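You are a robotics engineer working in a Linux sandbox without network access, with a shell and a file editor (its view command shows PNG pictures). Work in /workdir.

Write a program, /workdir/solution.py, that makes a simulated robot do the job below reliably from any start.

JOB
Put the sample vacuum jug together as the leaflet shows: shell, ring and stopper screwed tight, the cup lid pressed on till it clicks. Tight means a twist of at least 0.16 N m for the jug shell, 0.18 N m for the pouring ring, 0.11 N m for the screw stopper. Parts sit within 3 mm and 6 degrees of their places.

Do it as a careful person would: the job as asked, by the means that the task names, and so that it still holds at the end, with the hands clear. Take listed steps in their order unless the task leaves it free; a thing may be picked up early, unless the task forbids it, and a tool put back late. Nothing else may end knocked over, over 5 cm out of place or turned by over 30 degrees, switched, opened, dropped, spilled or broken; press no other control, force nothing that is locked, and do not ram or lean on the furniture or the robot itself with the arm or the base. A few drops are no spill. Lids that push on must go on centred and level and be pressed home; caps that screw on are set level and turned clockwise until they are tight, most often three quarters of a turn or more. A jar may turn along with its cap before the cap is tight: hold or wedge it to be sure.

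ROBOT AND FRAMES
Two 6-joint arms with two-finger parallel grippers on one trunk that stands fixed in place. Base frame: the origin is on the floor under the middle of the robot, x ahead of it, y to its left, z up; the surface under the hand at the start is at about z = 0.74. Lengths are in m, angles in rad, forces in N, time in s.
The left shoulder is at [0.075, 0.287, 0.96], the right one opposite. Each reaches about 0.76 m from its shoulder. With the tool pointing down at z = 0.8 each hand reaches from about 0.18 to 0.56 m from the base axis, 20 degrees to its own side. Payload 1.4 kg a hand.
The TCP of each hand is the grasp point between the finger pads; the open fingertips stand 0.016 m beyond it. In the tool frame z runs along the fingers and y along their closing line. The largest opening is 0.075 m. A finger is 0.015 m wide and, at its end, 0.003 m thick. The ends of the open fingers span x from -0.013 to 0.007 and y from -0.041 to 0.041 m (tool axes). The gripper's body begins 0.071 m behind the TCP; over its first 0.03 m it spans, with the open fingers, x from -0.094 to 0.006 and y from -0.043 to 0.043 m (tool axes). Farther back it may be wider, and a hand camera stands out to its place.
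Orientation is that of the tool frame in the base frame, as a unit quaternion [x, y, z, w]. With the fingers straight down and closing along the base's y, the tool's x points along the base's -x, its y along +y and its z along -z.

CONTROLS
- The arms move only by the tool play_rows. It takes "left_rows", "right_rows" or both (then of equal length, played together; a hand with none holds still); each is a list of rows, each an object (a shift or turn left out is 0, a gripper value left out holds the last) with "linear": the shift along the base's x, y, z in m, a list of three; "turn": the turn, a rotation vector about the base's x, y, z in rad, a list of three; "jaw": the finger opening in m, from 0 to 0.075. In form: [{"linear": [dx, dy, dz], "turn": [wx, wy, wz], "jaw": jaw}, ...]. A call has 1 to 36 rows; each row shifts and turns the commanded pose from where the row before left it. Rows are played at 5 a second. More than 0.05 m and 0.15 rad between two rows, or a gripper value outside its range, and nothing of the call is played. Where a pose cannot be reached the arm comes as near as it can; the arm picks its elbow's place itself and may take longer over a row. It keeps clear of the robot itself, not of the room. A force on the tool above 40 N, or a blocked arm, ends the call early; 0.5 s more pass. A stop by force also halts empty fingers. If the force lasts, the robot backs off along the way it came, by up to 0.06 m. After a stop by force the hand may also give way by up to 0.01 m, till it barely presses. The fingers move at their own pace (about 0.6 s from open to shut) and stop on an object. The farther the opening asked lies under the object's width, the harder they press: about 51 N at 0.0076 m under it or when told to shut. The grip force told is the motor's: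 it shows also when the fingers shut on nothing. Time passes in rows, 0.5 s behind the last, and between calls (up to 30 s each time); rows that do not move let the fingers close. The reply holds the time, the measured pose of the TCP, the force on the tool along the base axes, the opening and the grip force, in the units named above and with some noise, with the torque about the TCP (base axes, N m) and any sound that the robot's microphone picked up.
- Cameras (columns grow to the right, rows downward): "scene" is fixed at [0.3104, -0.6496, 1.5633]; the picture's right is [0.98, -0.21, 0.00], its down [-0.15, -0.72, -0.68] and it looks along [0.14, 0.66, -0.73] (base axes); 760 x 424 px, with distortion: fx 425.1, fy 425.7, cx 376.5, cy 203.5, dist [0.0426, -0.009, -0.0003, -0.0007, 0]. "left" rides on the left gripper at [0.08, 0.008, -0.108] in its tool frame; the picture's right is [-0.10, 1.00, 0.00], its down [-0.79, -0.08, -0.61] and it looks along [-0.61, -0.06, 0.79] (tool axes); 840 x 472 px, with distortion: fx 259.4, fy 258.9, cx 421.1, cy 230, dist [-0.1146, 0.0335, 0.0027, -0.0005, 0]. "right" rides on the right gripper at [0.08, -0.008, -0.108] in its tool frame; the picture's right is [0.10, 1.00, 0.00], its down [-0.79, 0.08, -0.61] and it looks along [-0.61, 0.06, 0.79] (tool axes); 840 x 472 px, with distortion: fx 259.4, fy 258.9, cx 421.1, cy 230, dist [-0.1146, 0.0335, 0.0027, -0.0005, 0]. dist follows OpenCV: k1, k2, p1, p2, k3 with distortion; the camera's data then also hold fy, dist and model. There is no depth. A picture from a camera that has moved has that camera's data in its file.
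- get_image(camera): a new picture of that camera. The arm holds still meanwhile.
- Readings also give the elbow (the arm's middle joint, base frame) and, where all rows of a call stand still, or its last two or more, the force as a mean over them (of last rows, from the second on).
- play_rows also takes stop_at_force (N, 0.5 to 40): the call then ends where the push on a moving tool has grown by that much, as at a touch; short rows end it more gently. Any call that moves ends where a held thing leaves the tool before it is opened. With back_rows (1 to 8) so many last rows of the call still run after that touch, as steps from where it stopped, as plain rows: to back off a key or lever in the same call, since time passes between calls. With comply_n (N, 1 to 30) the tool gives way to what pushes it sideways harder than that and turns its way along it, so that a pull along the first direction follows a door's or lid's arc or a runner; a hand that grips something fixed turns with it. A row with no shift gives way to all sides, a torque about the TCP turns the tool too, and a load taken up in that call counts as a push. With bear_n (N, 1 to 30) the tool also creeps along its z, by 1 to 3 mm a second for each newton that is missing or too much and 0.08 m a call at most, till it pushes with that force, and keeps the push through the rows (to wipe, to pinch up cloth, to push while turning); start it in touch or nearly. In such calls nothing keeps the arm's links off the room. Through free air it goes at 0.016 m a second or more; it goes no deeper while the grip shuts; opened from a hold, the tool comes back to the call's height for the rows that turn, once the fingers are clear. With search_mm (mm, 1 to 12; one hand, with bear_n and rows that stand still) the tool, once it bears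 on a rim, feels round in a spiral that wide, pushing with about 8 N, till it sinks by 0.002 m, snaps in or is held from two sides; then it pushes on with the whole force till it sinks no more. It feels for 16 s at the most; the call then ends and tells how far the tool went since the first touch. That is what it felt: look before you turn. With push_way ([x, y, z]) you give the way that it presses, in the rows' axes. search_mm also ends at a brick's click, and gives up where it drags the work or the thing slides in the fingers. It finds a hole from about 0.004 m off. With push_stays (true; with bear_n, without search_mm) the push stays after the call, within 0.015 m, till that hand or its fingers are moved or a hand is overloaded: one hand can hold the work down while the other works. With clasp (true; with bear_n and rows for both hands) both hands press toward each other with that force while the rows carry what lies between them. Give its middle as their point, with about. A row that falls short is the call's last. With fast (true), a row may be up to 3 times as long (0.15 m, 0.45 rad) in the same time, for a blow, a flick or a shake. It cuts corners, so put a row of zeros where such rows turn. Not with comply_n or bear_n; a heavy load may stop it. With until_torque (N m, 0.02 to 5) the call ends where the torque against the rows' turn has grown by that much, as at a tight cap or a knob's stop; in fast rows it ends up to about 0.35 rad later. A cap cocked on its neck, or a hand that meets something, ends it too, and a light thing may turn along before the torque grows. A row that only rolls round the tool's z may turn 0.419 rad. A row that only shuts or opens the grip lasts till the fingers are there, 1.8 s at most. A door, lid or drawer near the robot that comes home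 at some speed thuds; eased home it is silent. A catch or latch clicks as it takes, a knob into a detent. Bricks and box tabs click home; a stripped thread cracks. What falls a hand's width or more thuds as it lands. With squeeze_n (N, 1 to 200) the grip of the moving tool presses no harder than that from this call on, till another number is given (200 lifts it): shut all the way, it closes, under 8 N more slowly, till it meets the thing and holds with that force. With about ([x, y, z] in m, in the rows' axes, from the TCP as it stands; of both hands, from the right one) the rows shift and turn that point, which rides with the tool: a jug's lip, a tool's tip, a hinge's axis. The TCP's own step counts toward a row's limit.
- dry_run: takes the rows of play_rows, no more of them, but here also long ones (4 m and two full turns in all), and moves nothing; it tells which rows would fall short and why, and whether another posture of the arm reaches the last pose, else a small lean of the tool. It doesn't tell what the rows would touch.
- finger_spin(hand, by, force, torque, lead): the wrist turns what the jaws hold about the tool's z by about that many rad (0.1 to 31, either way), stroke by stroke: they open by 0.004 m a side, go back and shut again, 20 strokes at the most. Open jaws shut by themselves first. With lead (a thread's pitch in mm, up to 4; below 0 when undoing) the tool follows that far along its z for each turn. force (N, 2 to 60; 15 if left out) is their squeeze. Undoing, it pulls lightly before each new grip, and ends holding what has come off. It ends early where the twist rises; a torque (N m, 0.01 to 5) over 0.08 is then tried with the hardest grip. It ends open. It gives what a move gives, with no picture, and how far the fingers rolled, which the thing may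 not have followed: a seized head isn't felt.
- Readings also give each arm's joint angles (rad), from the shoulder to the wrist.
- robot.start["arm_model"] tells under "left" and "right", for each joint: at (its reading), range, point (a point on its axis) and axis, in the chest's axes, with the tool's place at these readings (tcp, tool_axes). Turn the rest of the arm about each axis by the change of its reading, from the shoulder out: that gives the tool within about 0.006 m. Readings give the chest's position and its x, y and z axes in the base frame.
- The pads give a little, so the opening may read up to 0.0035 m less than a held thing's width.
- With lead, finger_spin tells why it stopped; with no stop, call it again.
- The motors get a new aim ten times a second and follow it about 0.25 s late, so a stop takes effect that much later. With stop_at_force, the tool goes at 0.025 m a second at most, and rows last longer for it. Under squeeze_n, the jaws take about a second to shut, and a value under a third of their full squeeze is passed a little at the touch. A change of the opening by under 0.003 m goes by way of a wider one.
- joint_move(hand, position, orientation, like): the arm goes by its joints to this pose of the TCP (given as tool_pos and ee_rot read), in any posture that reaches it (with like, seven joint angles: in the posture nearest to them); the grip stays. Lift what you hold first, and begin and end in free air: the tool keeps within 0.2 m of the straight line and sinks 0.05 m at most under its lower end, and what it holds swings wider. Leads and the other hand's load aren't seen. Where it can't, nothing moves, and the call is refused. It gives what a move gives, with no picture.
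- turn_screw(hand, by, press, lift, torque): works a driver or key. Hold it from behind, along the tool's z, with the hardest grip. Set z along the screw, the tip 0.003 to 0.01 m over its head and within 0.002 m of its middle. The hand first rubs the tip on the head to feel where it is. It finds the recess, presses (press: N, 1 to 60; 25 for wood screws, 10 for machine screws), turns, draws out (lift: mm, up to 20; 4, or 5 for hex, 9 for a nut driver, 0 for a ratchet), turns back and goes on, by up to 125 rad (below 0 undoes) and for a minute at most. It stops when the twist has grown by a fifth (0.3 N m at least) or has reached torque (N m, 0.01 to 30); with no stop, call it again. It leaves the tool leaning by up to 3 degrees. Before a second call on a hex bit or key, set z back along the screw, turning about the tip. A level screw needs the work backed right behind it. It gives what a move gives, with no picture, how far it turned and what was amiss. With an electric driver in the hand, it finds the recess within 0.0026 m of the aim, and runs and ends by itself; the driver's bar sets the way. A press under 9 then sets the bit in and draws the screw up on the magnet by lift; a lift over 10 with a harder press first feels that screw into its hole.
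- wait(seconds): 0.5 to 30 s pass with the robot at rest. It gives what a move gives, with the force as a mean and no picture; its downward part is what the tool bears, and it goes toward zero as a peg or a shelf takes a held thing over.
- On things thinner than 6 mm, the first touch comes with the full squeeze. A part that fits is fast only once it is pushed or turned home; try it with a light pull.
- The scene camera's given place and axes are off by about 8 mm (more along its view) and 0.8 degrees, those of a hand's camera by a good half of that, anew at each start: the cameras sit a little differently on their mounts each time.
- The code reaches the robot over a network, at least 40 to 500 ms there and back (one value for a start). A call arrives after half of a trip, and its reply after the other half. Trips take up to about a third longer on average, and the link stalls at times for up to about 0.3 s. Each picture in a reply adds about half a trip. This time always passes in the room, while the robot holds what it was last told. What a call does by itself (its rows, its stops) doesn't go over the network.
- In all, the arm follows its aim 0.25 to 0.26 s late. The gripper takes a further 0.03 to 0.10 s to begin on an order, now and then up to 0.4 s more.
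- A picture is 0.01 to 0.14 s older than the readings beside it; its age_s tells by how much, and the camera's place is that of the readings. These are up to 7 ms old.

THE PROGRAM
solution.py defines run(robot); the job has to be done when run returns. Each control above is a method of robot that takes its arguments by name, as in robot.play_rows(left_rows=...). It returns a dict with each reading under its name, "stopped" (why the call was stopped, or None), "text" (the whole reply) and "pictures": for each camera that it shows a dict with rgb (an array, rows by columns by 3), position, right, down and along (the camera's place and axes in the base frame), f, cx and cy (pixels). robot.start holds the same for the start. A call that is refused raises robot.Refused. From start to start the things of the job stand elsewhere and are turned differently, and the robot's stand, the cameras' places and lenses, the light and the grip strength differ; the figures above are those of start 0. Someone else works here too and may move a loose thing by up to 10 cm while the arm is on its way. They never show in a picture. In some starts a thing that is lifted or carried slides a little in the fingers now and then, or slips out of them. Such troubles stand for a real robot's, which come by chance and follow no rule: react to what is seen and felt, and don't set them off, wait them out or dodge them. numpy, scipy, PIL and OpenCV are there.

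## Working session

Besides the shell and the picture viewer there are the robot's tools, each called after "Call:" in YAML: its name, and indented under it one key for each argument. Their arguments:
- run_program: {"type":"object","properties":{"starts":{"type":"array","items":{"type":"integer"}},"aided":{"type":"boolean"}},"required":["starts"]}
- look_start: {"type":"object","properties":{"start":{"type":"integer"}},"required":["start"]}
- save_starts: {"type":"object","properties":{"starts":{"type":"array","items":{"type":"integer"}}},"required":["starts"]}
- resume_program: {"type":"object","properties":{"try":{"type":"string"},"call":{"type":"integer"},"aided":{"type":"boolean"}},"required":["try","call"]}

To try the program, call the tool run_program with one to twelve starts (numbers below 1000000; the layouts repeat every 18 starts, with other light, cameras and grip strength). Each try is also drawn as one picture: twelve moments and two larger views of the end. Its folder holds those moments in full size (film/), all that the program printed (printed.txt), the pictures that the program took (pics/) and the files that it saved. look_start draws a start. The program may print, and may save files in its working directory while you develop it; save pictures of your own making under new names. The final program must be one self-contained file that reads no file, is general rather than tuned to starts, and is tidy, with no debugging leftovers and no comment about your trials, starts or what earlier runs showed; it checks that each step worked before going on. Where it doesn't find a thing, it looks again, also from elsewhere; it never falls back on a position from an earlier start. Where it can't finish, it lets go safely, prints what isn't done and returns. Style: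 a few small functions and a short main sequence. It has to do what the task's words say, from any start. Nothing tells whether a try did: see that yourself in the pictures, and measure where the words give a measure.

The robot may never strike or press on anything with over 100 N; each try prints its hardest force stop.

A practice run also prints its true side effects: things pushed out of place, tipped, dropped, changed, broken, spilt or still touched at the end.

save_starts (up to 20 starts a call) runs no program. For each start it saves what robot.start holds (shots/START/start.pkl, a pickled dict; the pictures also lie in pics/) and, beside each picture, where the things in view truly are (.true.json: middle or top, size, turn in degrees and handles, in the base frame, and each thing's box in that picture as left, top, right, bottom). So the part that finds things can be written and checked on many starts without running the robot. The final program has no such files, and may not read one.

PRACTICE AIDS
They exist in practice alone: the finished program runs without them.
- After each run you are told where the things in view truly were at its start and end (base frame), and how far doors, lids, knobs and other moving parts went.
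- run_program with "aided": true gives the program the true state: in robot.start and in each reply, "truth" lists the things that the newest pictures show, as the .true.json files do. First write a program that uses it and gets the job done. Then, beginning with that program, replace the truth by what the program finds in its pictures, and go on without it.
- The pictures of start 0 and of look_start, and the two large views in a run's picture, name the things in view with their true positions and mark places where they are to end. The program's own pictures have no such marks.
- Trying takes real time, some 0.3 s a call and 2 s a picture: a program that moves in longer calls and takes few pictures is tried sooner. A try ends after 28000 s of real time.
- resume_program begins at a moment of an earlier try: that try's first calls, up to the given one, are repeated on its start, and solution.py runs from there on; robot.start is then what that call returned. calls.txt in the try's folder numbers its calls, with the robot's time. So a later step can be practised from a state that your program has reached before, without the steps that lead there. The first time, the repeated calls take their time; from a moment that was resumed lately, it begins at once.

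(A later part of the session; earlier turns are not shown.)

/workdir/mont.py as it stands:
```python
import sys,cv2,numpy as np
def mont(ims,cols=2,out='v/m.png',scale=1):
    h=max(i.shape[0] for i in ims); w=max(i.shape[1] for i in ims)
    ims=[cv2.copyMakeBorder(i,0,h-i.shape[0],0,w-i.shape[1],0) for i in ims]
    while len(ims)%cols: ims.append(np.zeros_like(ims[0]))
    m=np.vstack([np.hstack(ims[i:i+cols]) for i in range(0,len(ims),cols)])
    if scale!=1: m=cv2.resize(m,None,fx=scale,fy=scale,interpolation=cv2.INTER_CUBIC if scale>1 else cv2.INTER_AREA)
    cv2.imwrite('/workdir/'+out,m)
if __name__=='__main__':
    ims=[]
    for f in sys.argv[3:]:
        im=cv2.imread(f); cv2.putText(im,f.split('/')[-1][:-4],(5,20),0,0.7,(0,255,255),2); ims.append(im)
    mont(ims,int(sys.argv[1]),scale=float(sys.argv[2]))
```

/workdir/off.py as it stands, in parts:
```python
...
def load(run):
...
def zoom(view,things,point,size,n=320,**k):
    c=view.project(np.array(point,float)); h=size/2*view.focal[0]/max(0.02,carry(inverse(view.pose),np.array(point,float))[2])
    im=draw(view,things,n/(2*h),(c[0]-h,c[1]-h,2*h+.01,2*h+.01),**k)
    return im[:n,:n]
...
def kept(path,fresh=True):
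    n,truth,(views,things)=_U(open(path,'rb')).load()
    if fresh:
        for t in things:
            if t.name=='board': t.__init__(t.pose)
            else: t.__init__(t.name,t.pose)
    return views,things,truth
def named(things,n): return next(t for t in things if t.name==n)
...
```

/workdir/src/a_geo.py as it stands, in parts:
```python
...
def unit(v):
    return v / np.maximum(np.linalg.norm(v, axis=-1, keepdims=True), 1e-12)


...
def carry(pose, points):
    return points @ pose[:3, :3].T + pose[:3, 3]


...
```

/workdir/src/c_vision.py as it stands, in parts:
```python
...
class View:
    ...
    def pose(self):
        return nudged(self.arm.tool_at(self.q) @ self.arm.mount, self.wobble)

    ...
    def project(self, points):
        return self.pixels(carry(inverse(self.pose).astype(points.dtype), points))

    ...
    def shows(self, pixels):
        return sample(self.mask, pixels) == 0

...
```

```bash
cd /workdir && cut -c1-230 runs/012_start25/out.txt | awk 'NR<=140'
```

```text
[477] stroke left 40.0 -150.0 0.64 [-1.565  0.95  -0.73 ] [0.197 2.185 0.535] lean 0.1/0 age 0 [('shell', [0.265, -0.003, 0.834], 174.0), ('base', [0.265, -0.003, 0.751], 42.0)]
[491]   turn 16 10.0 0.05 [-0.94  -2.303  0.258 -0.584  0.012 -1.1  ] [-0.7  1.5  7.9] []
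[492]   turn 4 10.0 0.06 [-2.715 -1.958  0.319 -0.515  0.082 -1.468] [-0.4  0.1  7.6] []
[493]   turn -8 10.0 0.18 [-2.688 -0.659  0.132 -0.449  0.151 -1.092] [ 0.3  0.1 10.9] []
[494]   turn -12 10.0 0.06 [-3.048 -0.902  0.323 -0.42   0.107 -1.31 ] [-0.8  1.5  8. ] []
[495]   turn -24 18.0 0.2 [-2.126 -0.447  1.363 -0.291  0.294 -2.021] [ 0.5 -0.8 17. ] []
[496]   turn -28 18.0 0.15 [-1.713 -0.358  1.474 -0.343  0.263 -2.183] [ 0.5 -0.5 16.2] []
[497]   turn -32 18.0 0.12 [-1.776 -0.572  1.277 -0.363  0.184 -1.886] [ 0.2  0.4 15.6] []
[498]   turn -36 26.0 0.19 [-1.69  -0.418  2.19  -0.542  0.137 -2.393] [-1.1  2.3 24.2] []
[499]   turn -40 26.0 0.25 [-1.685 -0.438  2.205 -0.469  0.125 -2.382] [-0.6 -0.1 23.5] []
[500]   turn -44 26.0 0.28 [-1.805 -1.347  2.111 -0.378  0.192 -2.714] [-0.3  0.5 23.1] []
[501]   turn -48 34.0 0.29 [-1.212 -3.018  7.345 -1.144 -0.299 -3.571] [ 0.   0.  29.9] []
[503] screwed shell True 0.285 0.02
[510]   find handle True 1948 [0.51 0.35 0.35 0.21]
[510] find 0.5093330715013586 [ 0.712  0.232 -0.54 ] lean 89.8/90 age 0
[511] checkpoint tight
[511] plan handle 2000 3 3.47
[511] plan handle 6000 2 3.2
[511] plan handle 30000 2 2.86
[513] pick handle right width 0.0116 tilt 18 match 0.44 moved [ 0.346 -0.232  0.493 -0.155  0.493  0.085] off truth [ 0.93   0.024 -0.421] lean 89.3/90 age 0
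[524]  at grasp [-0.688 -0.446 -0.122 -0.479  0.939 -0.114] [0.5 0.6 0.3] [-2.813 -2.893 -2.717  0.     0.     0.   ]
[525]  closed 0.011 [ 0.012  0.185  0.701 -0.27   0.8   -0.079] [1.08 0.87 0.43]
[527]  measure handle 0.63 [-0.444 -1.431 -0.929 -0.119 -1.715  0.413] off truth [ 1.478 -1.788 -0.929] lean 89.3/90 age 0
[530]  measure handle 0.78 [-1.031 -1.624 -0.292 -0.377  0.083  1.181] off truth [-2.041  1.17  -1.353] lean 0.8/1 age 0
[530]  measure shell 0.67 [ 0.514  4.449 -1.463  0.35  -0.025  0.   ] off truth [-1.327  0.97  -0.199] lean 0.4/0 age 0
[534]  measure handle 0.8 [-0.953  0.297  0.14  -0.053  0.014  0.114] off truth [-1.318  0.557 -1.226] lean 0.3/0 age 0
[534]  measure shell 0.64 [ 0.423 -0.255 -0.024 -0.071  0.085  0.   ] off truth [-0.779  0.818 -0.224] lean 0.3/0 age 0
[535]   sink 37.3 [  1.261  -1.183 -37.568  -0.054  -0.149  -0.007] [-0.2  0.5 -0.7] [-0.01  0.01  0.05]
[536]   sink 35.2 [ -0.077  -1.002 -35.743  -0.143  -0.069  -0.002] [ 0.2 -0.3  0.1] [-0.01 -0.01  0.  ]
[537]   sink 33.2 [ -0.049  -0.087 -33.611  -0.088  -0.166   0.114] [0.5 0.1 0.4] [ 0.01  0.04 -0.04]
[538]   sink 31.7 [ -0.478  -0.394 -31.619  -0.089  -0.165   0.114] [-0.1  0.5  0.1] [ 0.04  0.01 -0.01]
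[539]   sink 31.7 [ -0.378  -0.393 -31.619  -0.089  -0.165   0.114] [ 1.3  0.3 -0.1] [ 0.   -0.01  0.  ]
[540]   sink 31.7 [  0.07    0.423 -30.859  -0.065  -0.214   0.229] [0.8 0.  0.4] [-0.02 -0.01 -0.03]
[541]   sink 30.2 [  0.195   0.408 -30.864  -0.145  -0.063   0.113] [-0.5  0.9  0.3] [-0.02  0.02  0.01]
[542]   sink 28.7 [ -0.026   0.005 -28.926  -0.089  -0.163   0.114] [ 0.4 -0.2  0.6] [-0.02  0.02  0.  ]
[543]   sink 27.2 [  0.63   -1.026 -27.758  -0.142  -0.063  -0.116] [0.5 0.2 0.2] [-0.01  0.    0.03]
[544]   sink 27.2 [ -0.187  -0.19  -27.149  -0.096  -0.164   0.228] [-0.6 -0.1 -0.1] [-0.01  0.01 -0.03]
[545]   sink 25.2 [ -0.206   0.007 -26.322  -0.124  -0.113   0.228] [0.1 0.  0.9] [-0.05  0.03  0.03]
[546]   sink 23.2 [ -0.361  -0.    -22.932  -0.125  -0.111   0.228] [ 0.4 -0.7  0.5] [-0.01 -0.01  0.05]
[547]   sink 21.2 [ -0.077   0.541 -21.068  -0.111  -0.168   0.174] [-0.1 -0.5  0.5] [ 0.01  0.02 -0.04]
[548]   sink 19.1 [ -0.224  -0.108 -18.871  -0.099  -0.159   0.228] [-0.5  0.1  0.5] [-0.01  0.01  0.02]
[549]   sink 16.5 [ -0.352  -0.008 -16.829  -0.042  -0.257   0.229] [ 0.6 -0.7 -0.4] [-0.02  0.02 -0.03]
[550]   sink 13.3 [ -0.42    0.68  -13.591  -0.115  -0.164   0.231] [ 0.2 -0.3  1. ] [ 0.01  0.03 -0.04]
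[551]   sink 9.9 [ 0.562 -0.339 -9.955 -0.129 -0.103  0.113] [-0.2 -0.8  0.6] [ 0.02 -0.03 -0.01]
[552]   sink 7.4 [ 0.037 -0.104 -7.562 -0.142 -0.111  0.059] [0.4 0.5 0. ] [-0.04  0.01  0.  ]
[553]   sink 5.4 [-0.151  0.803 -5.245 -0.172 -0.058  0.173] [-1.3  0.1  1.6] [-0.02  0.04 -0.01]
[554]   sink 3.4 [ 0.248  0.149 -3.287 -0.099 -0.148  0.114] [ 0.4 -0.3 -0.3] [-0.04  0.05  0.  ]
[555]   sink 1.4 [ 0.007  0.033 -2.026 -0.27   0.151  0.111] [-0.2  0.3 -0.6] [-0.01  0.05  0.02]
[556]   sink -0.6 [-0.805 -0.687 -2.41  -0.499  0.546  0.107] [0.5 0.2 0.4] [-0.03  0.05 -0.01]
[557]   sink -2.6 [-1.53  -0.955 -2.286 -1.033  0.978  0.117] [-0.5  0.   1. ] [0.   0.03 0.  ]
[558]   sink -4.6 [-1.269 -1.526 -2.502 -1.294  1.193 -0.088] [ 0.6 -1.1  2.3] [-0.03  0.1   0.05]
[558]  rests handle 0 2.5019953733577127
[558] checkpoint handle_on
[562] check 0.5926044550528419 [-4.545 -5.429 -0.988] lean 3.4/3 age 0 [0.293, -0.003, 0.852] [0.268, 0.002, 0.751] [-2.822 -7.235  4.446 -0.633  3.334 -0.   ]
[563] checkpoint handle
[563] plan ring 2000 1 0.15
[565] pick ring left width 0.059000000000000004 tilt 14 match 0.4 moved [-0.003 -0.925  0.183  0.016 -0.857  0.   ] off truth [ 0.858 -0.469 -0.066] lean 0.9/0 age 0
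[570]  at grasp [ 0.024 -0.212  0.586 -0.068  0.35   0.195] [ 1.2 -0.3 -0.4] [-3.16  -1.453 -1.129  0.     0.     0.   ]
[571]  closed 0.0581 [ 1.347  0.081  1.172 -0.081  0.188  0.364] [ 0.15 -0.01  0.42]
[573]  measure ring 0.51 [-0.523 -0.166  0.01  -0.587  0.427 -0.006] off truth [1.691 0.283 0.398] lean 0.6/1 age 0
[575]  measure ring 0.53 [-0.14   0.062  0.034 -0.529  0.556  0.001] off truth [-0.283  0.871 -0.687] lean 0.6/1 age 0
[575]  measure shell 0.54 [ 1.006  1.112 -0.196  0.252 -0.031  0.   ] off truth [-0.819  1.561 -0.422] lean 0.5/0 age 0
[580]  measure ring 0.51 [-0.054 -0.009  0.247  0.167  0.226  0.002] off truth [-0.103  0.359 -0.068] lean 0.6/1 age 0
[580]  measure shell 0.56 [-0.148 -0.204 -0.597  0.115  0.196 -0.   ] off truth [-0.679  1.188 -1.022] lean 0.7/0 age 0
[581]   sink 25.6 [ -0.359  -0.281 -26.757  -0.31    0.058   0.07 ] [0.3 0.2 0. ] [-0.01 -0.01 -0.02]
[582]   sink 23.2 [ -0.189   0.027 -24.849  -0.206   0.108   0.13 ] [ 1.1 -1.  -0.3] [-0.03  0.01 -0.04]
[583]   sink 21.2 [  0.423  -0.76  -22.367  -0.349   0.016   0.128] [ 0.2 -1.3  0.1] [-0.02 -0.01  0.  ]
[584]   sink 19.2 [ -0.136   0.116 -21.645  -0.111   0.171   0.131] [ 0.1 -0.4 -0.2] [-0.04  0.03 -0.02]
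[585]   sink 17.7 [ -0.527  -0.321 -20.26   -0.19    0.089  -0.153] [ 0.1 -0.6  0.5] [-0.03 -0.01  0.02]
[586]   sink 17.7 [  0.177   0.171 -20.648  -0.191   0.089   0.019] [ 0.   0.5 -0.5] [-0.01  0.02  0.01]
[587]   sink 16.2 [  0.78   -0.393 -18.66   -0.287   0.028   0.017] [-0.2 -0.5 -0.7] [ 0.    0.04 -0.03]
[588]   sink 16.2 [  0.545   0.276 -18.842  -0.095   0.15    0.135] [ 0.  -0.1 -0.1] [ 0.02  0.01 -0.02]
[589]   sink 16.2 [  0.34    0.08  -18.847  -0.096   0.151   0.02 ] [1.  0.7 0.3] [0.01 0.01 0.03]
[590]   sink 14.7 [ -0.05    0.058 -18.05   -0.142   0.119   0.019] [-0.3 -0.5 -0.8] [-0.01  0.03 -0.03]
[591]   sink 13.2 [ -0.312   0.407 -16.639   0.047   0.246  -0.092] [ 0.3 -0.6 -0.3] [0.01 0.02 0.02]
[592]   sink 13.2 [  0.013   0.367 -16.441  -0.048   0.182   0.021] [-0.2 -0.8  0.2] [ 0.02 -0.01  0.01]
[593]   sink 11.7 [  0.107  -0.044 -15.449  -0.047   0.182   0.021] [ 0.2 -0.7 -0.5] [ 0.04 -0.01 -0.04]
[594]   sink 9.7 [ -0.307  -0.258 -13.855  -0.046   0.183  -0.094] [ 0.4  1.  -0.3] [-0.01  0.04 -0.03]
[595]   sink 7.7 [ -0.73   -0.558 -11.961   0.003   0.213  -0.15 ] [0.9 0.1 0.6] [0.   0.01 0.02]
[596]   sink 5.7 [ 1.038  0.172 -9.26   0.217 -0.012 -0.021] [0.5 0.2 1.8] [-0.14  0.16  0.  ]
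[597]   sink 3.7 [ 0.41   0.204 -9.057  0.296  0.074 -0.023] [-0.9  1.5  1.3] [-0.07  0.22 -0.01]
[598]   sink 1.7 [ 1.012  0.7   -9.148  0.311  0.051 -0.02 ] [1.2 0.5 3.8] [-0.1   0.28 -0.01]
[598]  rests ring 0 9.147538012017508
[598] checkpoint ring_on
[602] check 0.6544225783575148 [-0.929  0.876  0.6  ] lean 0.8/0 age 0 [0.268, 0.002, 0.923] [0.268, 0.002, 0.751] [-0.249  0.627  9.176 -0.591 -0.483  0.   ]
[605] stroke right 150.0 -40.0 0.45 [ 1.145 -0.208 -1.228] [ 0.264  0.65  -0.627] lean 0.6/0 age 0 [('ring', [0.268, 0.002, 0.923], 123.0), ('base', [0.268, 0.002, 0.751], -18.0)]
[614]   turn 126 10.0 0.047 [ 0.908  0.447  3.283  0.177 -0.212 -0.661] [-0.9 -0.3  8.8] []
[615]   turn 114 10.0 -0.003 [ 0.492  0.489  3.014  0.072 -0.164 -0.573] [-0.7  1.9  9.9] []
[616]   turn 102 10.0 -0.003 [ 0.65   0.466  3.337  0.131 -0.074 -0.943] [ 0.2 -0.2  8.3] []
[617]   turn 90 10.0 -0.003 [ 0.698  0.56   3.358  0.116 -0.083 -0.796] [ 0.4 -0.7  9. ] []
[618]   turn 78 10.0 0.017 [ 0.211  0.473  3.824  0.092 -0.011 -0.707] [ 0.3 -0.9  8.4] []
[619]   turn 66 10.0 0.007 [-0.171  0.408  3.963  0.12  -0.05  -0.617] [-0.3 -1.5  8. ] []
[620]   turn 54 10.0 0.017 [-0.29   0.433  4.002  0.08   0.105 -0.587] [-0.7 -0.3  7.9] []
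[621]   turn 42 10.0 0.017 [-0.65   0.295  3.744  0.169 -0.128 -0.839] [-0.3  0.5  9.6] []
[622]   turn 30 10.0 0.017 [-0.786  0.635  3.836  0.13   0.03  -0.808] [0.4 1.8 9.2] []
[623]   turn 18 10.0 -0.003 [-1.187  0.59   3.79   0.151 -0.006 -0.604] [-0.4 -0.2  5. ] []
[624]   turn 6 10.0 0.017 [-0.411  0.536  4.049  0.327  0.132 -0.743] [1.4 1.5 9.1] []
[625]   turn -6 10.0 0.047 [-1.407  1.072  4.426  0.228  0.047 -0.826] [-1.2 -0.2  9.4] []
[626]   turn -18 10.0 -0.003 [-1.31   1.093  4.721  0.333  0.098 -0.679] [ 0.1 -0.4  8.2] []
[627]   turn -30 10.0 0.007 [-0.183  0.454  4.541  0.353  0.147 -0.704] [1.3 0.8 8.9] []
[628]   turn -42 10.0 0.057 [-1.275  1.626  4.555  0.296  0.195 -0.444] [0.5 0.8 9.5] []
[632] stroke right 150.0 -40.0 0.43 [-0.179  0.702 -2.325] [ 0.292  1.304 -0.726] lean 0.3/0 age 0 [('ring', [0.268, 0.002, 0.922], -57.0), ('base', [0.268, 0.002, 0.751], -19.0)]
[646]   turn 126 10.0 0.055 [ 1.271 -0.619  0.466 -0.018 -0.099 -1.008] [ 0.5 -0.8  9.3] []
[647]   turn 114 10.0 0.015 [ 1.028 -0.377  0.666 -0.08   0.129 -1.15 ] [-0.4 -0.7  8.3] []
[648]   turn 102 10.0 0.035 [ 0.401 -0.384  0.933 -0.013  0.015 -0.945] [-0.6 -1.9  8.9] []
[649]   turn 90 10.0 0.065 [ 0.331 -0.203  0.917 -0.085  0.119 -1.143] [1.4 0.2 8.2] []
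[650]   turn 78 10.0 -0.005 [ 0.04  -0.505  0.875 -0.123  0.274 -1.055] [0.3 0.3 9.3] []
[651]   turn 66 10.0 0.075 [-0.053 -0.59   1.095 -0.183  0.305 -1.023] [-1.7 -0.2  8.3] []
[652]   turn 62 10.0 0.045 [-0.31  -0.355  1.054 -0.212  0.466 -1.242] [0.  0.2 8.7] []
[653]   turn 50 10.0 0.015 [-1.117  0.028  0.919  0.07   0.469 -1.265] [ 1.4 -0.4 11. ] []
[654]   turn 38 10.0 -0.005 [-1.741  0.195  1.195  0.174  0.523 -1.003] [-1.  -0.8  8.7] []
[655]   turn 26 10.0 0.055 [-1.591  0.433  1.154  0.217  0.77  -1.143] [ 0.5 -0.1  8.2] []
[656]   turn 14 10.0 0.005 [-1.867  0.526  1.331  0.473  0.548 -1.11 ] [0.6 0.3 9.9] []
[657]   turn 2 10.0 0.005 [-2.096  1.36   1.433  0.374  0.62  -0.964] [1.2 0.6 9.5] []
[658]   turn -10 10.0 0.025 [-2.002  2.112  1.785  0.48   0.589 -0.645] [-0.3 -0.8  7.7] []
[659]   turn -22 10.0 0.035 [-0.673  1.313  2.191  0.675  0.562 -0.956] [-0.3 -1.9  9.4] []
[660]   turn -34 10.0 0.035 [-1.38   2.2    1.855  0.698  0.687 -1.039] [-0.1 -0.6  9.6] []
[661]   turn -46 10.0 0.005 [-1.719  3.074  2.003  0.735  0.496 -0.834] [0.3 0.8 8.1] []
[665] stroke right 150.0 -40.0 0.44 [-0.316  0.207 -3.589] [-0.028  0.509  0.01 ] lean 0.3/0 age 0 [('ring', [0.268, 0.003, 0.92], 119.0), ('base', [0.268, 0.003, 0.751], -19.0)]
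[673]   turn 126 10.0 0.072 [ 0.438  0.091 -0.443 -0.016  0.028 -0.436] [-0.2 -0.1 11.2] []
[674]   turn 122 10.0 -0.038 [ 1.112 -0.022 -0.152 -0.121  0.29  -0.943] [-0.1 -0.6 10.5] []
[675]   turn 110 10.0 0.002 [ 0.379  0.365 -0.103  0.039  0.324 -0.91 ] [-1.3 -1.3  9.9] []
[676]   turn 98 10.0 0.032 [ 0.449  0.44  -0.157 -0.023  0.219 -0.82 ] [ 0.3  0.2 10.3] []
[677]   turn 86 10.0 -0.018 [ 0.268  0.425  0.001 -0.056  0.373 -1.419] [0.7 0.  9. ] []
[678]   turn 74 10.0 0.042 [-0.21   0.268  0.09   0.144  0.367 -1.328] [0.2 1.5 9.7] []
[679]   turn 62 10.0 0.002 [-0.589  0.323  0.131  0.277  0.262 -1.18 ] [0.4 1.8 9.9] []
[680]   turn 50 10.0 0.052 [-0.707  0.653  0.159  0.166  0.322 -0.806] [ 0.1  1.4 10.6] []
[681]   turn 38 10.0 -0.008 [-0.915  0.44   0.459  0.558  0.367 -1.345] [ 0.4 -1.1 10.3] []
[682]   turn 26 10.0 0.002 [-0.853  0.487  0.637  0.61   0.528 -1.256] [ 0.6 -1.1  8.2] []
[683]   turn 14 10.0 0.072 [-1.28   1.136  0.734  0.554  0.557 -1.052] [-0.5 -0.1  7.3] []
[684]   turn 10 10.0 0.002 [-1.588  1.187  0.742  0.478  0.386 -0.927] [ 1.9  0.8 11.5] []
[685]   turn -2 10.0 0.072 [-0.187  0.404  0.562  0.625  0.477 -1.238] [1.8 0.3 9.8] []
[686]   turn -6 10.0 0.002 [-1.228  1.185  1.014  0.701  0.4   -0.826] [ 0.1 -0.6 10.8] []
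[687]   turn -18 10.0 0.022 [-1.418  1.521  1.03   0.89   0.366 -1.138] [ 0.7  0.8 10. ] []
[688]   turn -30 10.0 0.002 [-1.101  2.081  1.015  0.627  0.36  -0.705] [ 1.6  2.2 10.4] []
[689]   turn -42 10.0 -0.008 [-0.838  1.853  1.309  0.786  0.212 -0.958] [-0.5 -0.4  9.9] []
[693] stroke right 150.0 -40.0 0.44 [-0.155  0.645 -4.912] [-0.185  1.14  -0.313] lean 0.3/0 age 0 [('ring', [0.268, 0.003, 0.919], -60.0), ('base', [0.268, 0.003, 0.751], -20.0)]
[701]   turn 126 10.0 -0.012 [ 1.725 -1.309 -0.918 -0.056  0.056 -0.78 ] [-2.6 -2.5  8.1] []
[702]   turn 114 10.0 0.018 [ 0.66  -1.237 -0.712  0.1    0.424 -0.748] [ 0.4 -2.1  7.6] []
[703]   turn 102 10.0 0.038 [ 0.414 -0.959 -0.594  0.136  0.465 -1.117] [-1.  -1.8  7.3] []
```

View /workdir/runs/012_start25/film.png

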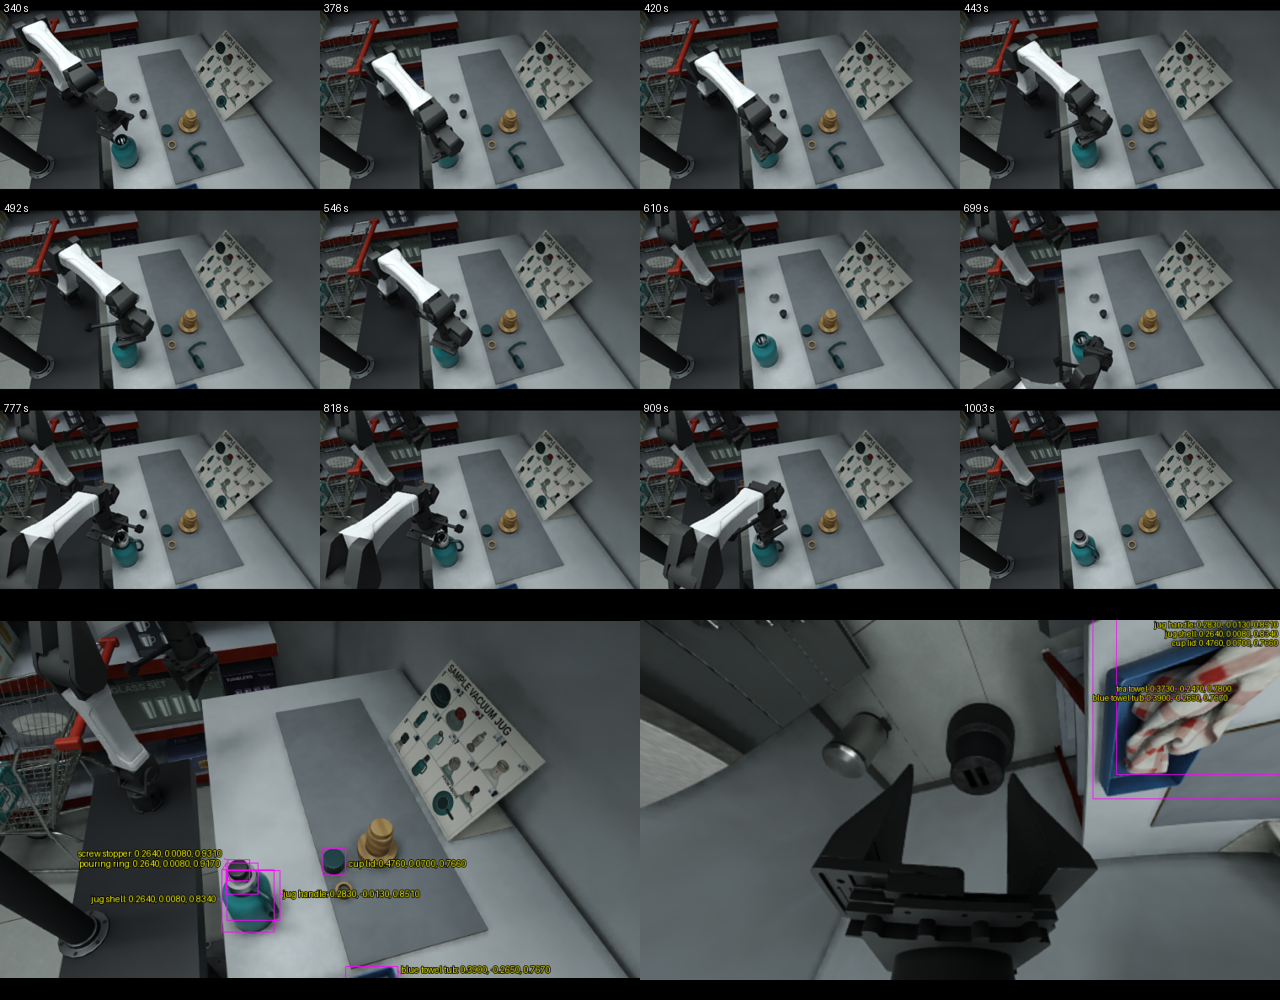

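```bash
cd /workdir && cut -c1-230 runs/012_start25/out.txt | awk 'NR>140'
```

```text
[704]   turn 90 10.0 0.058 [-0.138 -0.645 -0.36   0.198  0.346 -1.027] [-1.5 -2.2  7.9] []
[705]   turn 78 10.0 0.038 [-0.634 -0.736 -0.507  0.243  0.512 -1.11 ] [ 0.3  1.6 10.8] []
[706]   turn 66 10.0 0.008 [-0.538 -0.408 -0.295  0.303  0.597 -1.307] [ 0.6  0.7 10.8] []
[707]   turn 54 10.0 0.008 [-0.748 -0.36  -0.126  0.414  0.647 -1.332] [0.2 0.5 9.8] []
[708]   turn 42 10.0 0.048 [-1.157 -0.275  0.     0.696  0.636 -1.241] [ 0.9 -0.3 10.3] []
[709]   turn 30 10.0 0.068 [-2.087  0.582 -0.3    0.643  0.658 -0.923] [ 2.   0.9 10.8] []
[710]   turn 18 10.0 0.008 [-0.901  0.213  0.045  0.704  0.736 -1.235] [ 1.1  1.  11. ] []
[711]   turn 6 10.0 0.008 [-1.72   1.098  0.212  0.902  0.702 -1.203] [ 0.9 -0.5  9.7] []
[712]   turn -6 10.0 -0.002 [-1.362  1.795  0.228  0.673  0.886 -0.884] [ 1.2  1.6 11.3] []
[713]   turn -18 10.0 0.018 [-1.222  2.252  0.374  0.917  0.656 -0.795] [ 2.3  0.3 11.1] []
[714]   turn -30 10.0 0.028 [-0.586  1.946  0.518  1.074  0.588 -0.82 ] [ 0.6 -1.3  8.9] []
[715]   turn -42 10.0 0.008 [-0.95   3.23   0.761  1.098  0.472 -0.501] [-0.2 -1.   9.1] []
[719] stroke right 150.0 -40.0 0.42 [-0.443 -0.019 -6.5  ] [0.374 1.146 0.098] lean 0.2/0 age 0 [('ring', [0.267, 0.003, 0.917], 120.0), ('base', [0.267, 0.003, 0.751], -21.0)]
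[726]   turn 126 10.0 0.119 [ 1.687 -0.498  0.373  0.081 -0.156 -1.981] [-0.4 -0.3  7.4] []
[727]   turn 122 10.0 0.089 [ 2.08  -0.902  0.207  0.047 -0.001 -1.971] [ 0.4 -1.   7.5] []
[728]   turn 118 10.0 0.129 [ 2.082 -1.7   -0.048  0.03   0.074 -2.133] [-0.9  0.8  8.6] []
[729]   turn 114 18.0 0.199 [ 2.481 -2.18   0.993  0.074  0.041 -2.924] [ 0.  -0.3 18. ] []
[730]   turn 110 18.0 0.279 [ 2.277 -2.251  1.044  0.127  0.01  -3.142] [-0.6  0.2 16.7] []
[731]   turn 106 18.0 0.209 [ 1.352 -0.884  1.101  0.267 -0.084 -2.843] [-0.7 -1.4 15.8] []
[732]   turn 102 26.0 0.359 [ 1.753 -1.16   1.743  0.285 -0.167 -3.576] [-1.  -0.4 23.1] []
[733]   turn 98 26.0 0.399 [ 1.617 -1.131  1.764  0.329  0.006 -3.624] [-0.9 -1.8 24.3] []
[735] screwed ring True 0.32266666666666666 0.010666666666666665
[738] checkpoint ring
[738] plan stopper 2000 1 0.2
[740] pick stopper left width 0.0385 tilt 20 match 0.59 moved [ 0.97  -2.188 -1.589 -2.125 -1.538  0.   ] off truth [ 0.772 -1.044 -1.708] lean 2.6/0 age 0
[746]  at grasp [ 0.289  0.3    0.553  0.096 -0.22   0.184] [ 0.  -0.6  0.4] [-1.25  -1.932 -0.616 -0.169  0.314  0.027]
[747]  closed 0.0361 [ 0.507  0.483  0.551  0.034 -0.3    0.291] [-0.39  0.05 -0.04]
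[749]  measure stopper 0.54 [ 0.8   -2.014  0.24  -0.114 -0.302 -0.002] off truth [ 2.085 -2.846 -1.612] lean 2.6/1 age 0
[751]  measure stopper 0.6 [-0.385  0.364 -0.567  0.916  1.177  0.013] off truth [ 1.169 -2.393 -2.11 ] lean 0.8/2 age 0
[751]  measure ring 0.61 [-2.429  1.597  3.18  -0.073 -0.243  0.   ] off truth [-1.906  1.185  0.603] lean 0.3/0 age 0
[756]  measure stopper 0.46 [-0.251 -0.28   0.09   0.123  0.384 -0.022] off truth [ 0.97  -1.697 -2.333] lean 0.5/2 age 0
[756]  measure ring 0.67 [ 0.27   0.19   0.534 -0.108 -0.065 -0.   ] off truth [-1.653  1.402  1.137] lean 0.4/0 age 0
[757]   sink 37.7 [ -0.177   0.251 -39.48   -0.299  -0.263  -0.113] [ 1.3 -0.9 -0.1] [-0.01  0.04  0.01]
[758]   sink 35.2 [ -0.75   -0.819 -36.614   0.004  -0.196  -0.245] [ 0.2 -0.9 -0.2] [0.02 0.   0.03]
[759]   sink 33.2 [  0.151   0.343 -35.385  -0.002  -0.087  -0.048] [-0.4  0.3  0. ] [0.04 0.03 0.  ]
[760]   sink 31.2 [  0.574  -0.512 -32.703  -0.034  -0.243  -0.014] [ 1.1 -0.3  0.4] [ 0.01 -0.02 -0.02]
[761]   sink 31.2 [  0.637  -0.552 -32.693  -0.191  -0.213  -0.051] [ 0.  -1.1 -0.4] [-0.01  0.    0.01]
[762]   sink 31.2 [  0.726  -0.493 -32.799  -0.129  -0.306  -0.015] [ 0.3 -0.5  0.7] [-0.01  0.    0.01]
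[763]   sink 31.2 [  0.78   -0.277 -32.69   -0.097  -0.149  -0.05 ] [1.  0.3 0.6] [ 0.05 -0.01 -0.02]
[764]   sink 31.2 [  0.627  -0.492 -32.699  -0.129  -0.306  -0.015] [ 0.6 -0.7 -0.6] [-0.03  0.01  0.  ]
[765]   sink 31.2 [ -0.14   -0.318 -32.7    -0.046  -0.229  -0.074] [-0.8  0.6 -0.1] [-0.01  0.06 -0.01]
[766]   sink 29.7 [ -0.346   1.128 -32.876   0.139   0.007  -0.046] [ 0.2 -0.4  0.9] [0.01 0.01 0.01]
[767]   sink 29.7 [ -0.559   0.983 -32.886   0.19   -0.073   0.045] [ 0.  -0.7  0. ] [ 0.01  0.02 -0.03]
[768]   sink 28.2 [ -0.555   0.523 -31.492   0.142  -0.102  -0.071] [-0.1  0.   0.3] [ 0.03  0.   -0.02]
[769]   sink 26.7 [ -0.123   0.394 -28.485   0.046  -0.056  -0.047] [ 0.7 -1.5  0.4] [0.03 0.03 0.  ]
[770]   sink 25.2 [  0.01   -0.137 -27.201   0.142  -0.101  -0.071] [ 0.9 -0.3  0.1] [0.   0.   0.03]
[771]   sink 23.2 [ -0.297   0.534 -25.485   0.141   0.007  -0.046] [ 0.9 -0.8 -0.2] [ 0.02  0.   -0.01]
[772]   sink 21.2 [ -0.792   1.524 -23.374   0.281   0.101  -0.043] [ 1.4 -0.9  1.1] [0.   0.01 0.  ]
[773]   sink 19.2 [ -1.553   1.667 -21.891   0.581   0.168  -0.117] [ 0.6 -0.5  0.3] [ 0.    0.   -0.02]
[774]   sink 17.2 [ -1.26    1.679 -20.082   0.518   0.262  -0.154] [ 0.8 -1.4 -1.3] [0.01 0.   0.  ]
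[775]   sink 14.8 [ -0.992   1.56  -18.495   0.757   0.418  -0.035] [ 1.6 -0.3 -0.3] [-0.02  0.    0.  ]
[776]   sink 12.1 [ -1.334   1.67  -15.896   0.805   0.448  -0.035] [ 0.5 -1.1  0.2] [-0.03 -0.01 -0.01]
[777]   sink 8.7 [ -0.654   1.918 -12.489   0.804   0.448   0.08 ] [0.2 0.7 0.3] [-0.03 -0.03 -0.02]
[778]   sink 5.5 [-0.957  1.795 -8.7    0.948  0.541  0.082] [ 0.7 -0.8 -0.9] [-0.01 -0.04  0.02]
[779]   sink 3.4 [-1.114  1.604 -6.507  0.994  0.576 -0.031] [ 1.  -0.6 -0.6] [-0.02 -0.02  0.01]
[780]   sink 1.4 [-1.328  1.549 -5.12   1.185  0.702 -0.028] [ 1.  -2.1  0.1] [ 0.    0.01 -0.03]
[781]   sink -0.6 [-1.241  1.327 -3.324  1.186  0.702 -0.028] [ 0.8 -0.5  0.8] [-0.01  0.07 -0.01]
[782]   sink -2.6 [-1.54   1.528 -3.122  1.186  0.701 -0.028] [ 2.3 -0.7  3. ] [0.02 0.13 0.01]
[782]  rests stopper 0 3.1218968886260745
[782] checkpoint stopper_on
[786] check 0.4895115099455181 [-0.071 -0.858 -0.971] lean 1.2/0 age 0 [0.264, 0.008, 0.931] [0.264, 0.008, 0.751] [-1.674  1.637  3.748 -0.401  1.177  0.   ]
[787] Traceback (most recent call last):
  File "solution.py", line 1429, in run
    try: main(robot)
         ~~~~^^^^^^^
  File "solution.py", line 1461, in main
    screw(bench,part)
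    ~~~~~^^^^^^^^^^^^
  File "solution.py", line 1284, in screw
    arm, first, last = widest_stroke(bench, part)
                       ~~~~~~~~~~~~~^^^^^^^^^^^^^
  File "solution.py", line 1274, in widest_stroke
    raise Trouble(f"there is no room to turn the {part.name}")
<run_path>.Trouble: there is no room to turn the stopper
```

```bash
cd /workdir && cat off.py t20.py && ls runs/012_start25/keep && python3 - <<'E'
import pickle
s,log=pickle.load(open('runs/012_start25/rec.pkl','rb'))
for n,k,r in log[::-1]:
    if r.get('truth') and len(r['truth'])>3:
        for t in r['truth']: print(t)
        break
print(log[-1][2]['text'])
E
```

```text
# offline helpers: load src modules and recorded runs
import pickle,time,glob,sys,os
for f in sorted(glob.glob('/workdir/src/[a-z]_*.py')): exec(compile(open(f).read(),f,'exec'))
from mont import mont
log=print if os.environ.get('V') else (lambda *a:None)
np.set_printoptions(precision=3,suppress=True,linewidth=200)
NAMES={'rubber cushion':'cushion','silvered glass liner':'liner','neck seal':'seal','jug handle':'handle','jug shell':'shell','pouring ring':'ring','screw stopper':'stopper','cup lid':'cup','jug base':'base','grey work board':'board'}
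class Fake:
    def __init__(s,start): s.start=start
def load(run):
    start,calls=pickle.load(open(f'/workdir/runs/{run}/rec.pkl','rb'))
    arms=[Arm(Fake(start),n) for n in SIDE]
    views=[];truth={};scene=None
    for n,k,r in [('s',{},start)]+calls:
        for t in r.get('truth',[]) or []:
            if t['name'] in NAMES: truth[NAMES[t['name']]]=t
        if 'left_tool_pos' in r:
            for a in arms: a.read(r)
        if n=='get_image':
            if k['camera']=='scene': scene=r['pictures']['scene']
            else:
                a=arms[k['camera']=='right']; views.append(View(a,r['pictures'][a.name]))
    return arms,views,truth,scene
def draw(view,things,scale=1,crop=None,col=(0,255,255),mask=True):
    im=np.ascontiguousarray(np.clip(view.rgb*view.gain,0,255).astype('uint8')[:,:,::-1])
    o=np.zeros(2)
    if crop is not None:
        o=np.array(crop[:2]); M=np.array([[scale,0,-o[0]*scale],[0,scale,-o[1]*scale]],float)
        im=cv2.warpAffine(im,M,(int(crop[2]*scale),int(crop[3]*scale)),flags=cv2.INTER_CUBIC)
    elif scale!=1: im=cv2.warpAffine(im,np.array([[scale,0,0],[0,scale,0]],float),(int(840*scale),int(472*scale)),flags=cv2.INTER_CUBIC)
    if mask and crop is None and scale==1:
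        cs,_=cv2.findContours(view.mask,cv2.RETR_LIST,cv2.CHAIN_APPROX_SIMPLE); cv2.drawContours(im,cs,-1,(255,0,255),1)
    for t in things:
        p,_=view.outline(t,t.pose,things)
        if len(p):
            for u in (view.project(p)-o)*scale: cv2.circle(im,(int(u[0]*16),int(u[1]*16)),10,col,-1,cv2.LINE_AA,4)
    return im
def zoom(view,things,point,size,n=320,**k):
    c=view.project(np.array(point,float)); h=size/2*view.focal[0]/max(0.02,carry(inverse(view.pose),np.array(point,float))[2])
    im=draw(view,things,n/(2*h),(c[0]-h,c[1]-h,2*h+.01,2*h+.01),**k)
    return im[:n,:n]
def calibrated(run):
    arms,views,truth,scene=load(run); views=views[:14]
    for a in arms: fit_mount(a,[v for v in views if v.arm is a])
    board=rough_calibration(views,arms); adjust(views,{board:doubt((20,20,0),(0,0,5))},(24,12,6,3),arms=arms)
    return arms,views,truth,board
class _U(pickle.Unpickler):  # dev
    def persistent_load(s,n): return globals().get(n)
def kept(path,fresh=True):
    n,truth,(views,things)=_U(open(path,'rb')).load()
    if fresh:
        for t in things:
            if t.name=='board': t.__init__(t.pose)
            else: t.__init__(t.name,t.pose)
    return views,things,truth
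def named(things,n): return next(t for t in things if t.name==n)
def ck(path):
    n,truth,b=_U(open(path,'rb')).load(); b.board=Board(b.board.pose)
    for p in b.parts.values(): p.__init__(p.name,p.pose)
    return b,truth
from off import *
# usage: t20.py part size keepfiles...
n=sys.argv[1]; size=float(sys.argv[2]); ims=[]
for f in sys.argv[3:]:
    views,things,truth=kept(f); p=named(things,n)
    for v in views:
        c=carry(p.pose,p.middle)
        ims+=[zoom(v,[],c,size,n=420),zoom(v,things,c,size,n=420)]
mont(ims,4)
513_hover_handle.pkl
527_measure_handle.pkl
530_measure_handle.pkl
534_measure_handle.pkl
562_done_handle.pkl
565_hover_ring.pkl
573_measure_ring.pkl
575_measure_ring.pkl
580_measure_ring.pkl
602_done_ring.pkl
740_hover_stopper.pkl
749_measure_stopper.pkl
751_measure_stopper.pkl
756_measure_stopper.pkl
786_done_stopper.pkl
{'name': 'silvered glass liner', 'centre': [0.264, 0.007, 0.832], 'size': [0.08, 0.08, 0.16], 'yaw': -108.0, 'tilt': 0, 'foot_top_z': [0.752, 0.912]}
{'name': 'jug handle', 'centre': [0.283, -0.013, 0.851], 'size': [0.118, 0.062, 0.105], 'yaw': -48.0, 'tilt': 0, 'foot_top_z': [0.799, 0.904]}
{'name': 'jug shell', 'centre': [0.264, 0.008, 0.834], 'size': [0.101, 0.101, 0.168], 'yaw': 69.0, 'tilt': 0, 'foot_top_z': [0.75, 0.918]}
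{'name': 'pouring ring', 'centre': [0.264, 0.008, 0.917], 'size': [0.059, 0.059, 0.03], 'yaw': 83.0, 'tilt': 0, 'foot_top_z': [0.902, 0.932]}
{'name': 'screw stopper', 'centre': [0.264, 0.008, 0.931], 'size': [0.038, 0.038, 0.046], 'yaw': 45.0, 'tilt': 0, 'foot_top_z': [0.908, 0.954]}
{'name': 'cup lid', 'centre': [0.476, 0.07, 0.766], 'size': [0.054, 0.054, 0.034], 'yaw': 170.0, 'tilt': 0, 'foot_top_z': [0.749, 0.783]}
{'name': 'tea towel', 'centre': [0.373, -0.247, 0.78], 'corners': [[0.453, -0.217, 0.745], [0.251, -0.212, 0.789], [0.243, -0.235, 0.797], [0.492, -0.275, 0.756]], 'top_z': 0.832, 'own_corners': [[0.345, -0.214, 0.745], [0.468, -0.292, 0.745], [0.437, -0.208, 0.745], [0.272, -0.221, 0.745]], 'lies_open': 0.17}
{'name': 'blue towel tub', 'centre': [0.39, -0.265, 0.767], 'size': [0.14, 0.26, 0.055], 'yaw': -90.0, 'tilt': 0, 'foot_top_z': [0.74, 0.795]}
clock: 1002.8
left_tool_pos: [0.2023, 0.5182, 1.0198]
left_ee_rot: [-0.247, 0.964, 0.06, 0.077]
left_contact_force: [-0.4, 0.1, -0.5]
left_moment: [0.0, 0.02, 0.01]
left_width: 0.0482
left_grasp_force: 0.1
left_joint angles: [-0.925, -0.063, 0.0, 1.714, 1.295, 1.569, -0.421]
left_elbow: [0.0622, 0.3031, 1.2228]
right_tool_pos: [0.1993, -0.5178, 1.0194]
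right_ee_rot: [0.249, 0.964, -0.06, 0.072]
right_contact_force: [0.1, -0.3, -0.3]
right_moment: [0.01, 0.02, 0.03]
right_width: 0.0708
right_grasp_force: 0.1
right_joint angles: [-0.93, -0.063, 0.0, 1.717, 1.3, 1.573, -0.424]
right_elbow: [0.0621, -0.3031, 1.2231]
left joints allow a turn about the tool's z of: [1.571, -2.618]
chest position: [0.0, 0.0001, 0.96]
chest axes: [[1.0, 0.0, 0.0], [0.0, 1.0, 0.0], [0.0, 0.0, 1.0]]
```

```bash
cd /workdir && K=runs/012_start25/keep; python3 t20.py stopper 0.09 $K/740* $K/749* $K/751* $K/756* $K/786*
```

```text
(no output)
```

View /workdir/v/m.png

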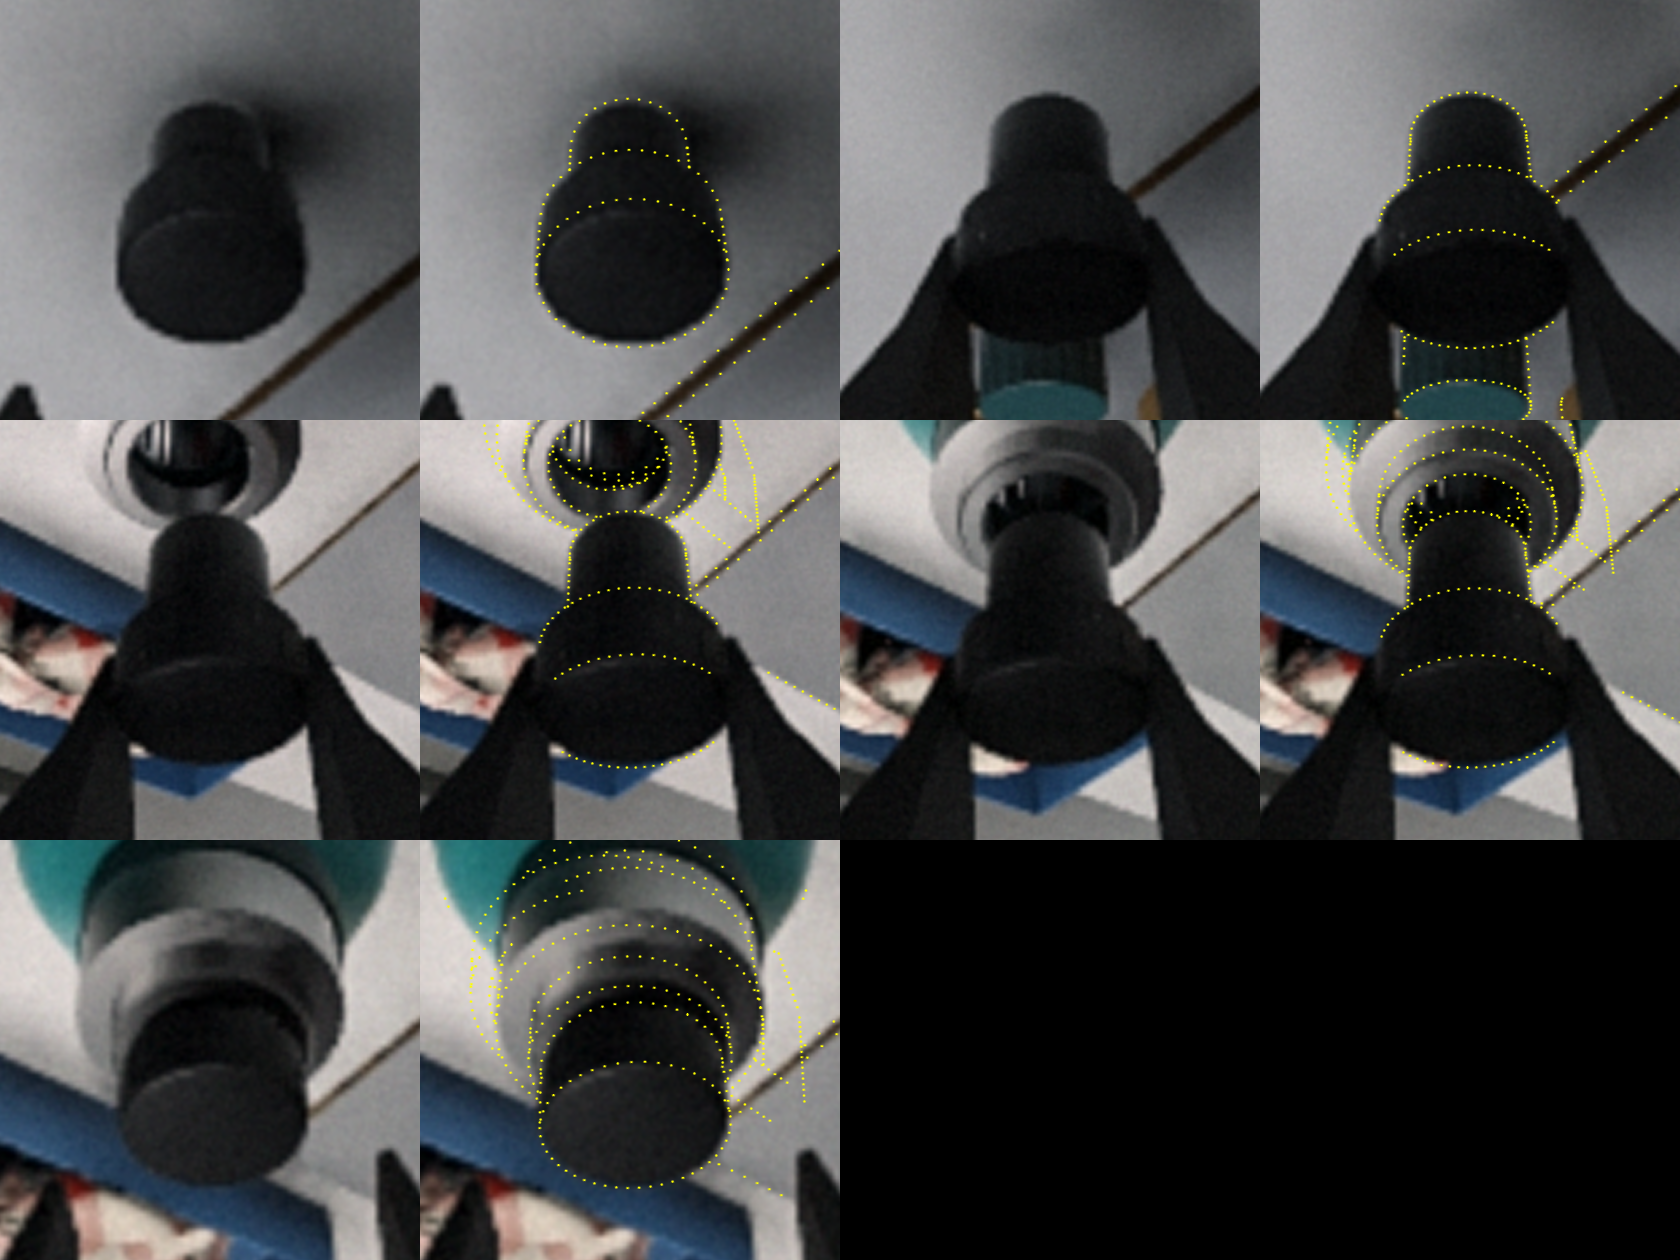

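```bash
cd /workdir && cat > t40.py <<'E'
from off import *
import glob
ims=[]
def boost(im):
    return (255*np.clip(im/255.*2.2,0,1)**0.8).astype('uint8')
K='runs/012_start25/keep/'
for f in [K+'740_hover_stopper.pkl',K+'749_measure_stopper.pkl',K+'786_done_stopper.pkl']:
    views,things,truth=kept(f); p=named(things,'stopper')
    ims.append(boost(zoom(views[0],[],carry(p.pose,p.middle),0.07,n=420)))
out=[]
for f in sorted(glob.glob('runs/01[01]*/keep/*.pkl')+glob.glob('runs/009*/keep/*.pkl')):
    try: views,things,truth=kept(f); p=named(things,'stopper')
    except Exception as e: continue
    c=carry(p.pose,p.middle)
    for v in views:
        px=v.project(carry(p.pose,p.skin))
        if v.shows(px).mean()>0.98:
            d=v.pose[:3,3]-c; out.append((np.linalg.norm(d),np.degrees(np.arcsin(unit(d)[2])),f,boost(zoom(v,[],c,0.07,n=420))))
out.sort(key=lambda o:o[0]*(1+o[1]/30))
for o in out[:5]: print(o[:3]); ims.append(o[3])
mont(ims,4)
E
python3 t40.py
```

```text
(np.float64(0.39912133621546153), np.float64(29.747638300222466), 'runs/010_start25/keep/195_align_seal.pkl')
(np.float64(0.4239351546074821), np.float64(35.13150958862931), 'runs/010_start25/keep/199_done_seal.pkl')
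(np.float64(0.4244001477031266), np.float64(35.184720877945715), 'runs/010_start25/keep/169_align_seal.pkl')
(np.float64(0.4355409905161578), np.float64(37.771024341919635), 'runs/010_start25/keep/166_align_seal.pkl')
(np.float64(0.44597306276503984), np.float64(40.334918935975416), 'runs/009_start25/keep/176_done_seal.pkl')
```

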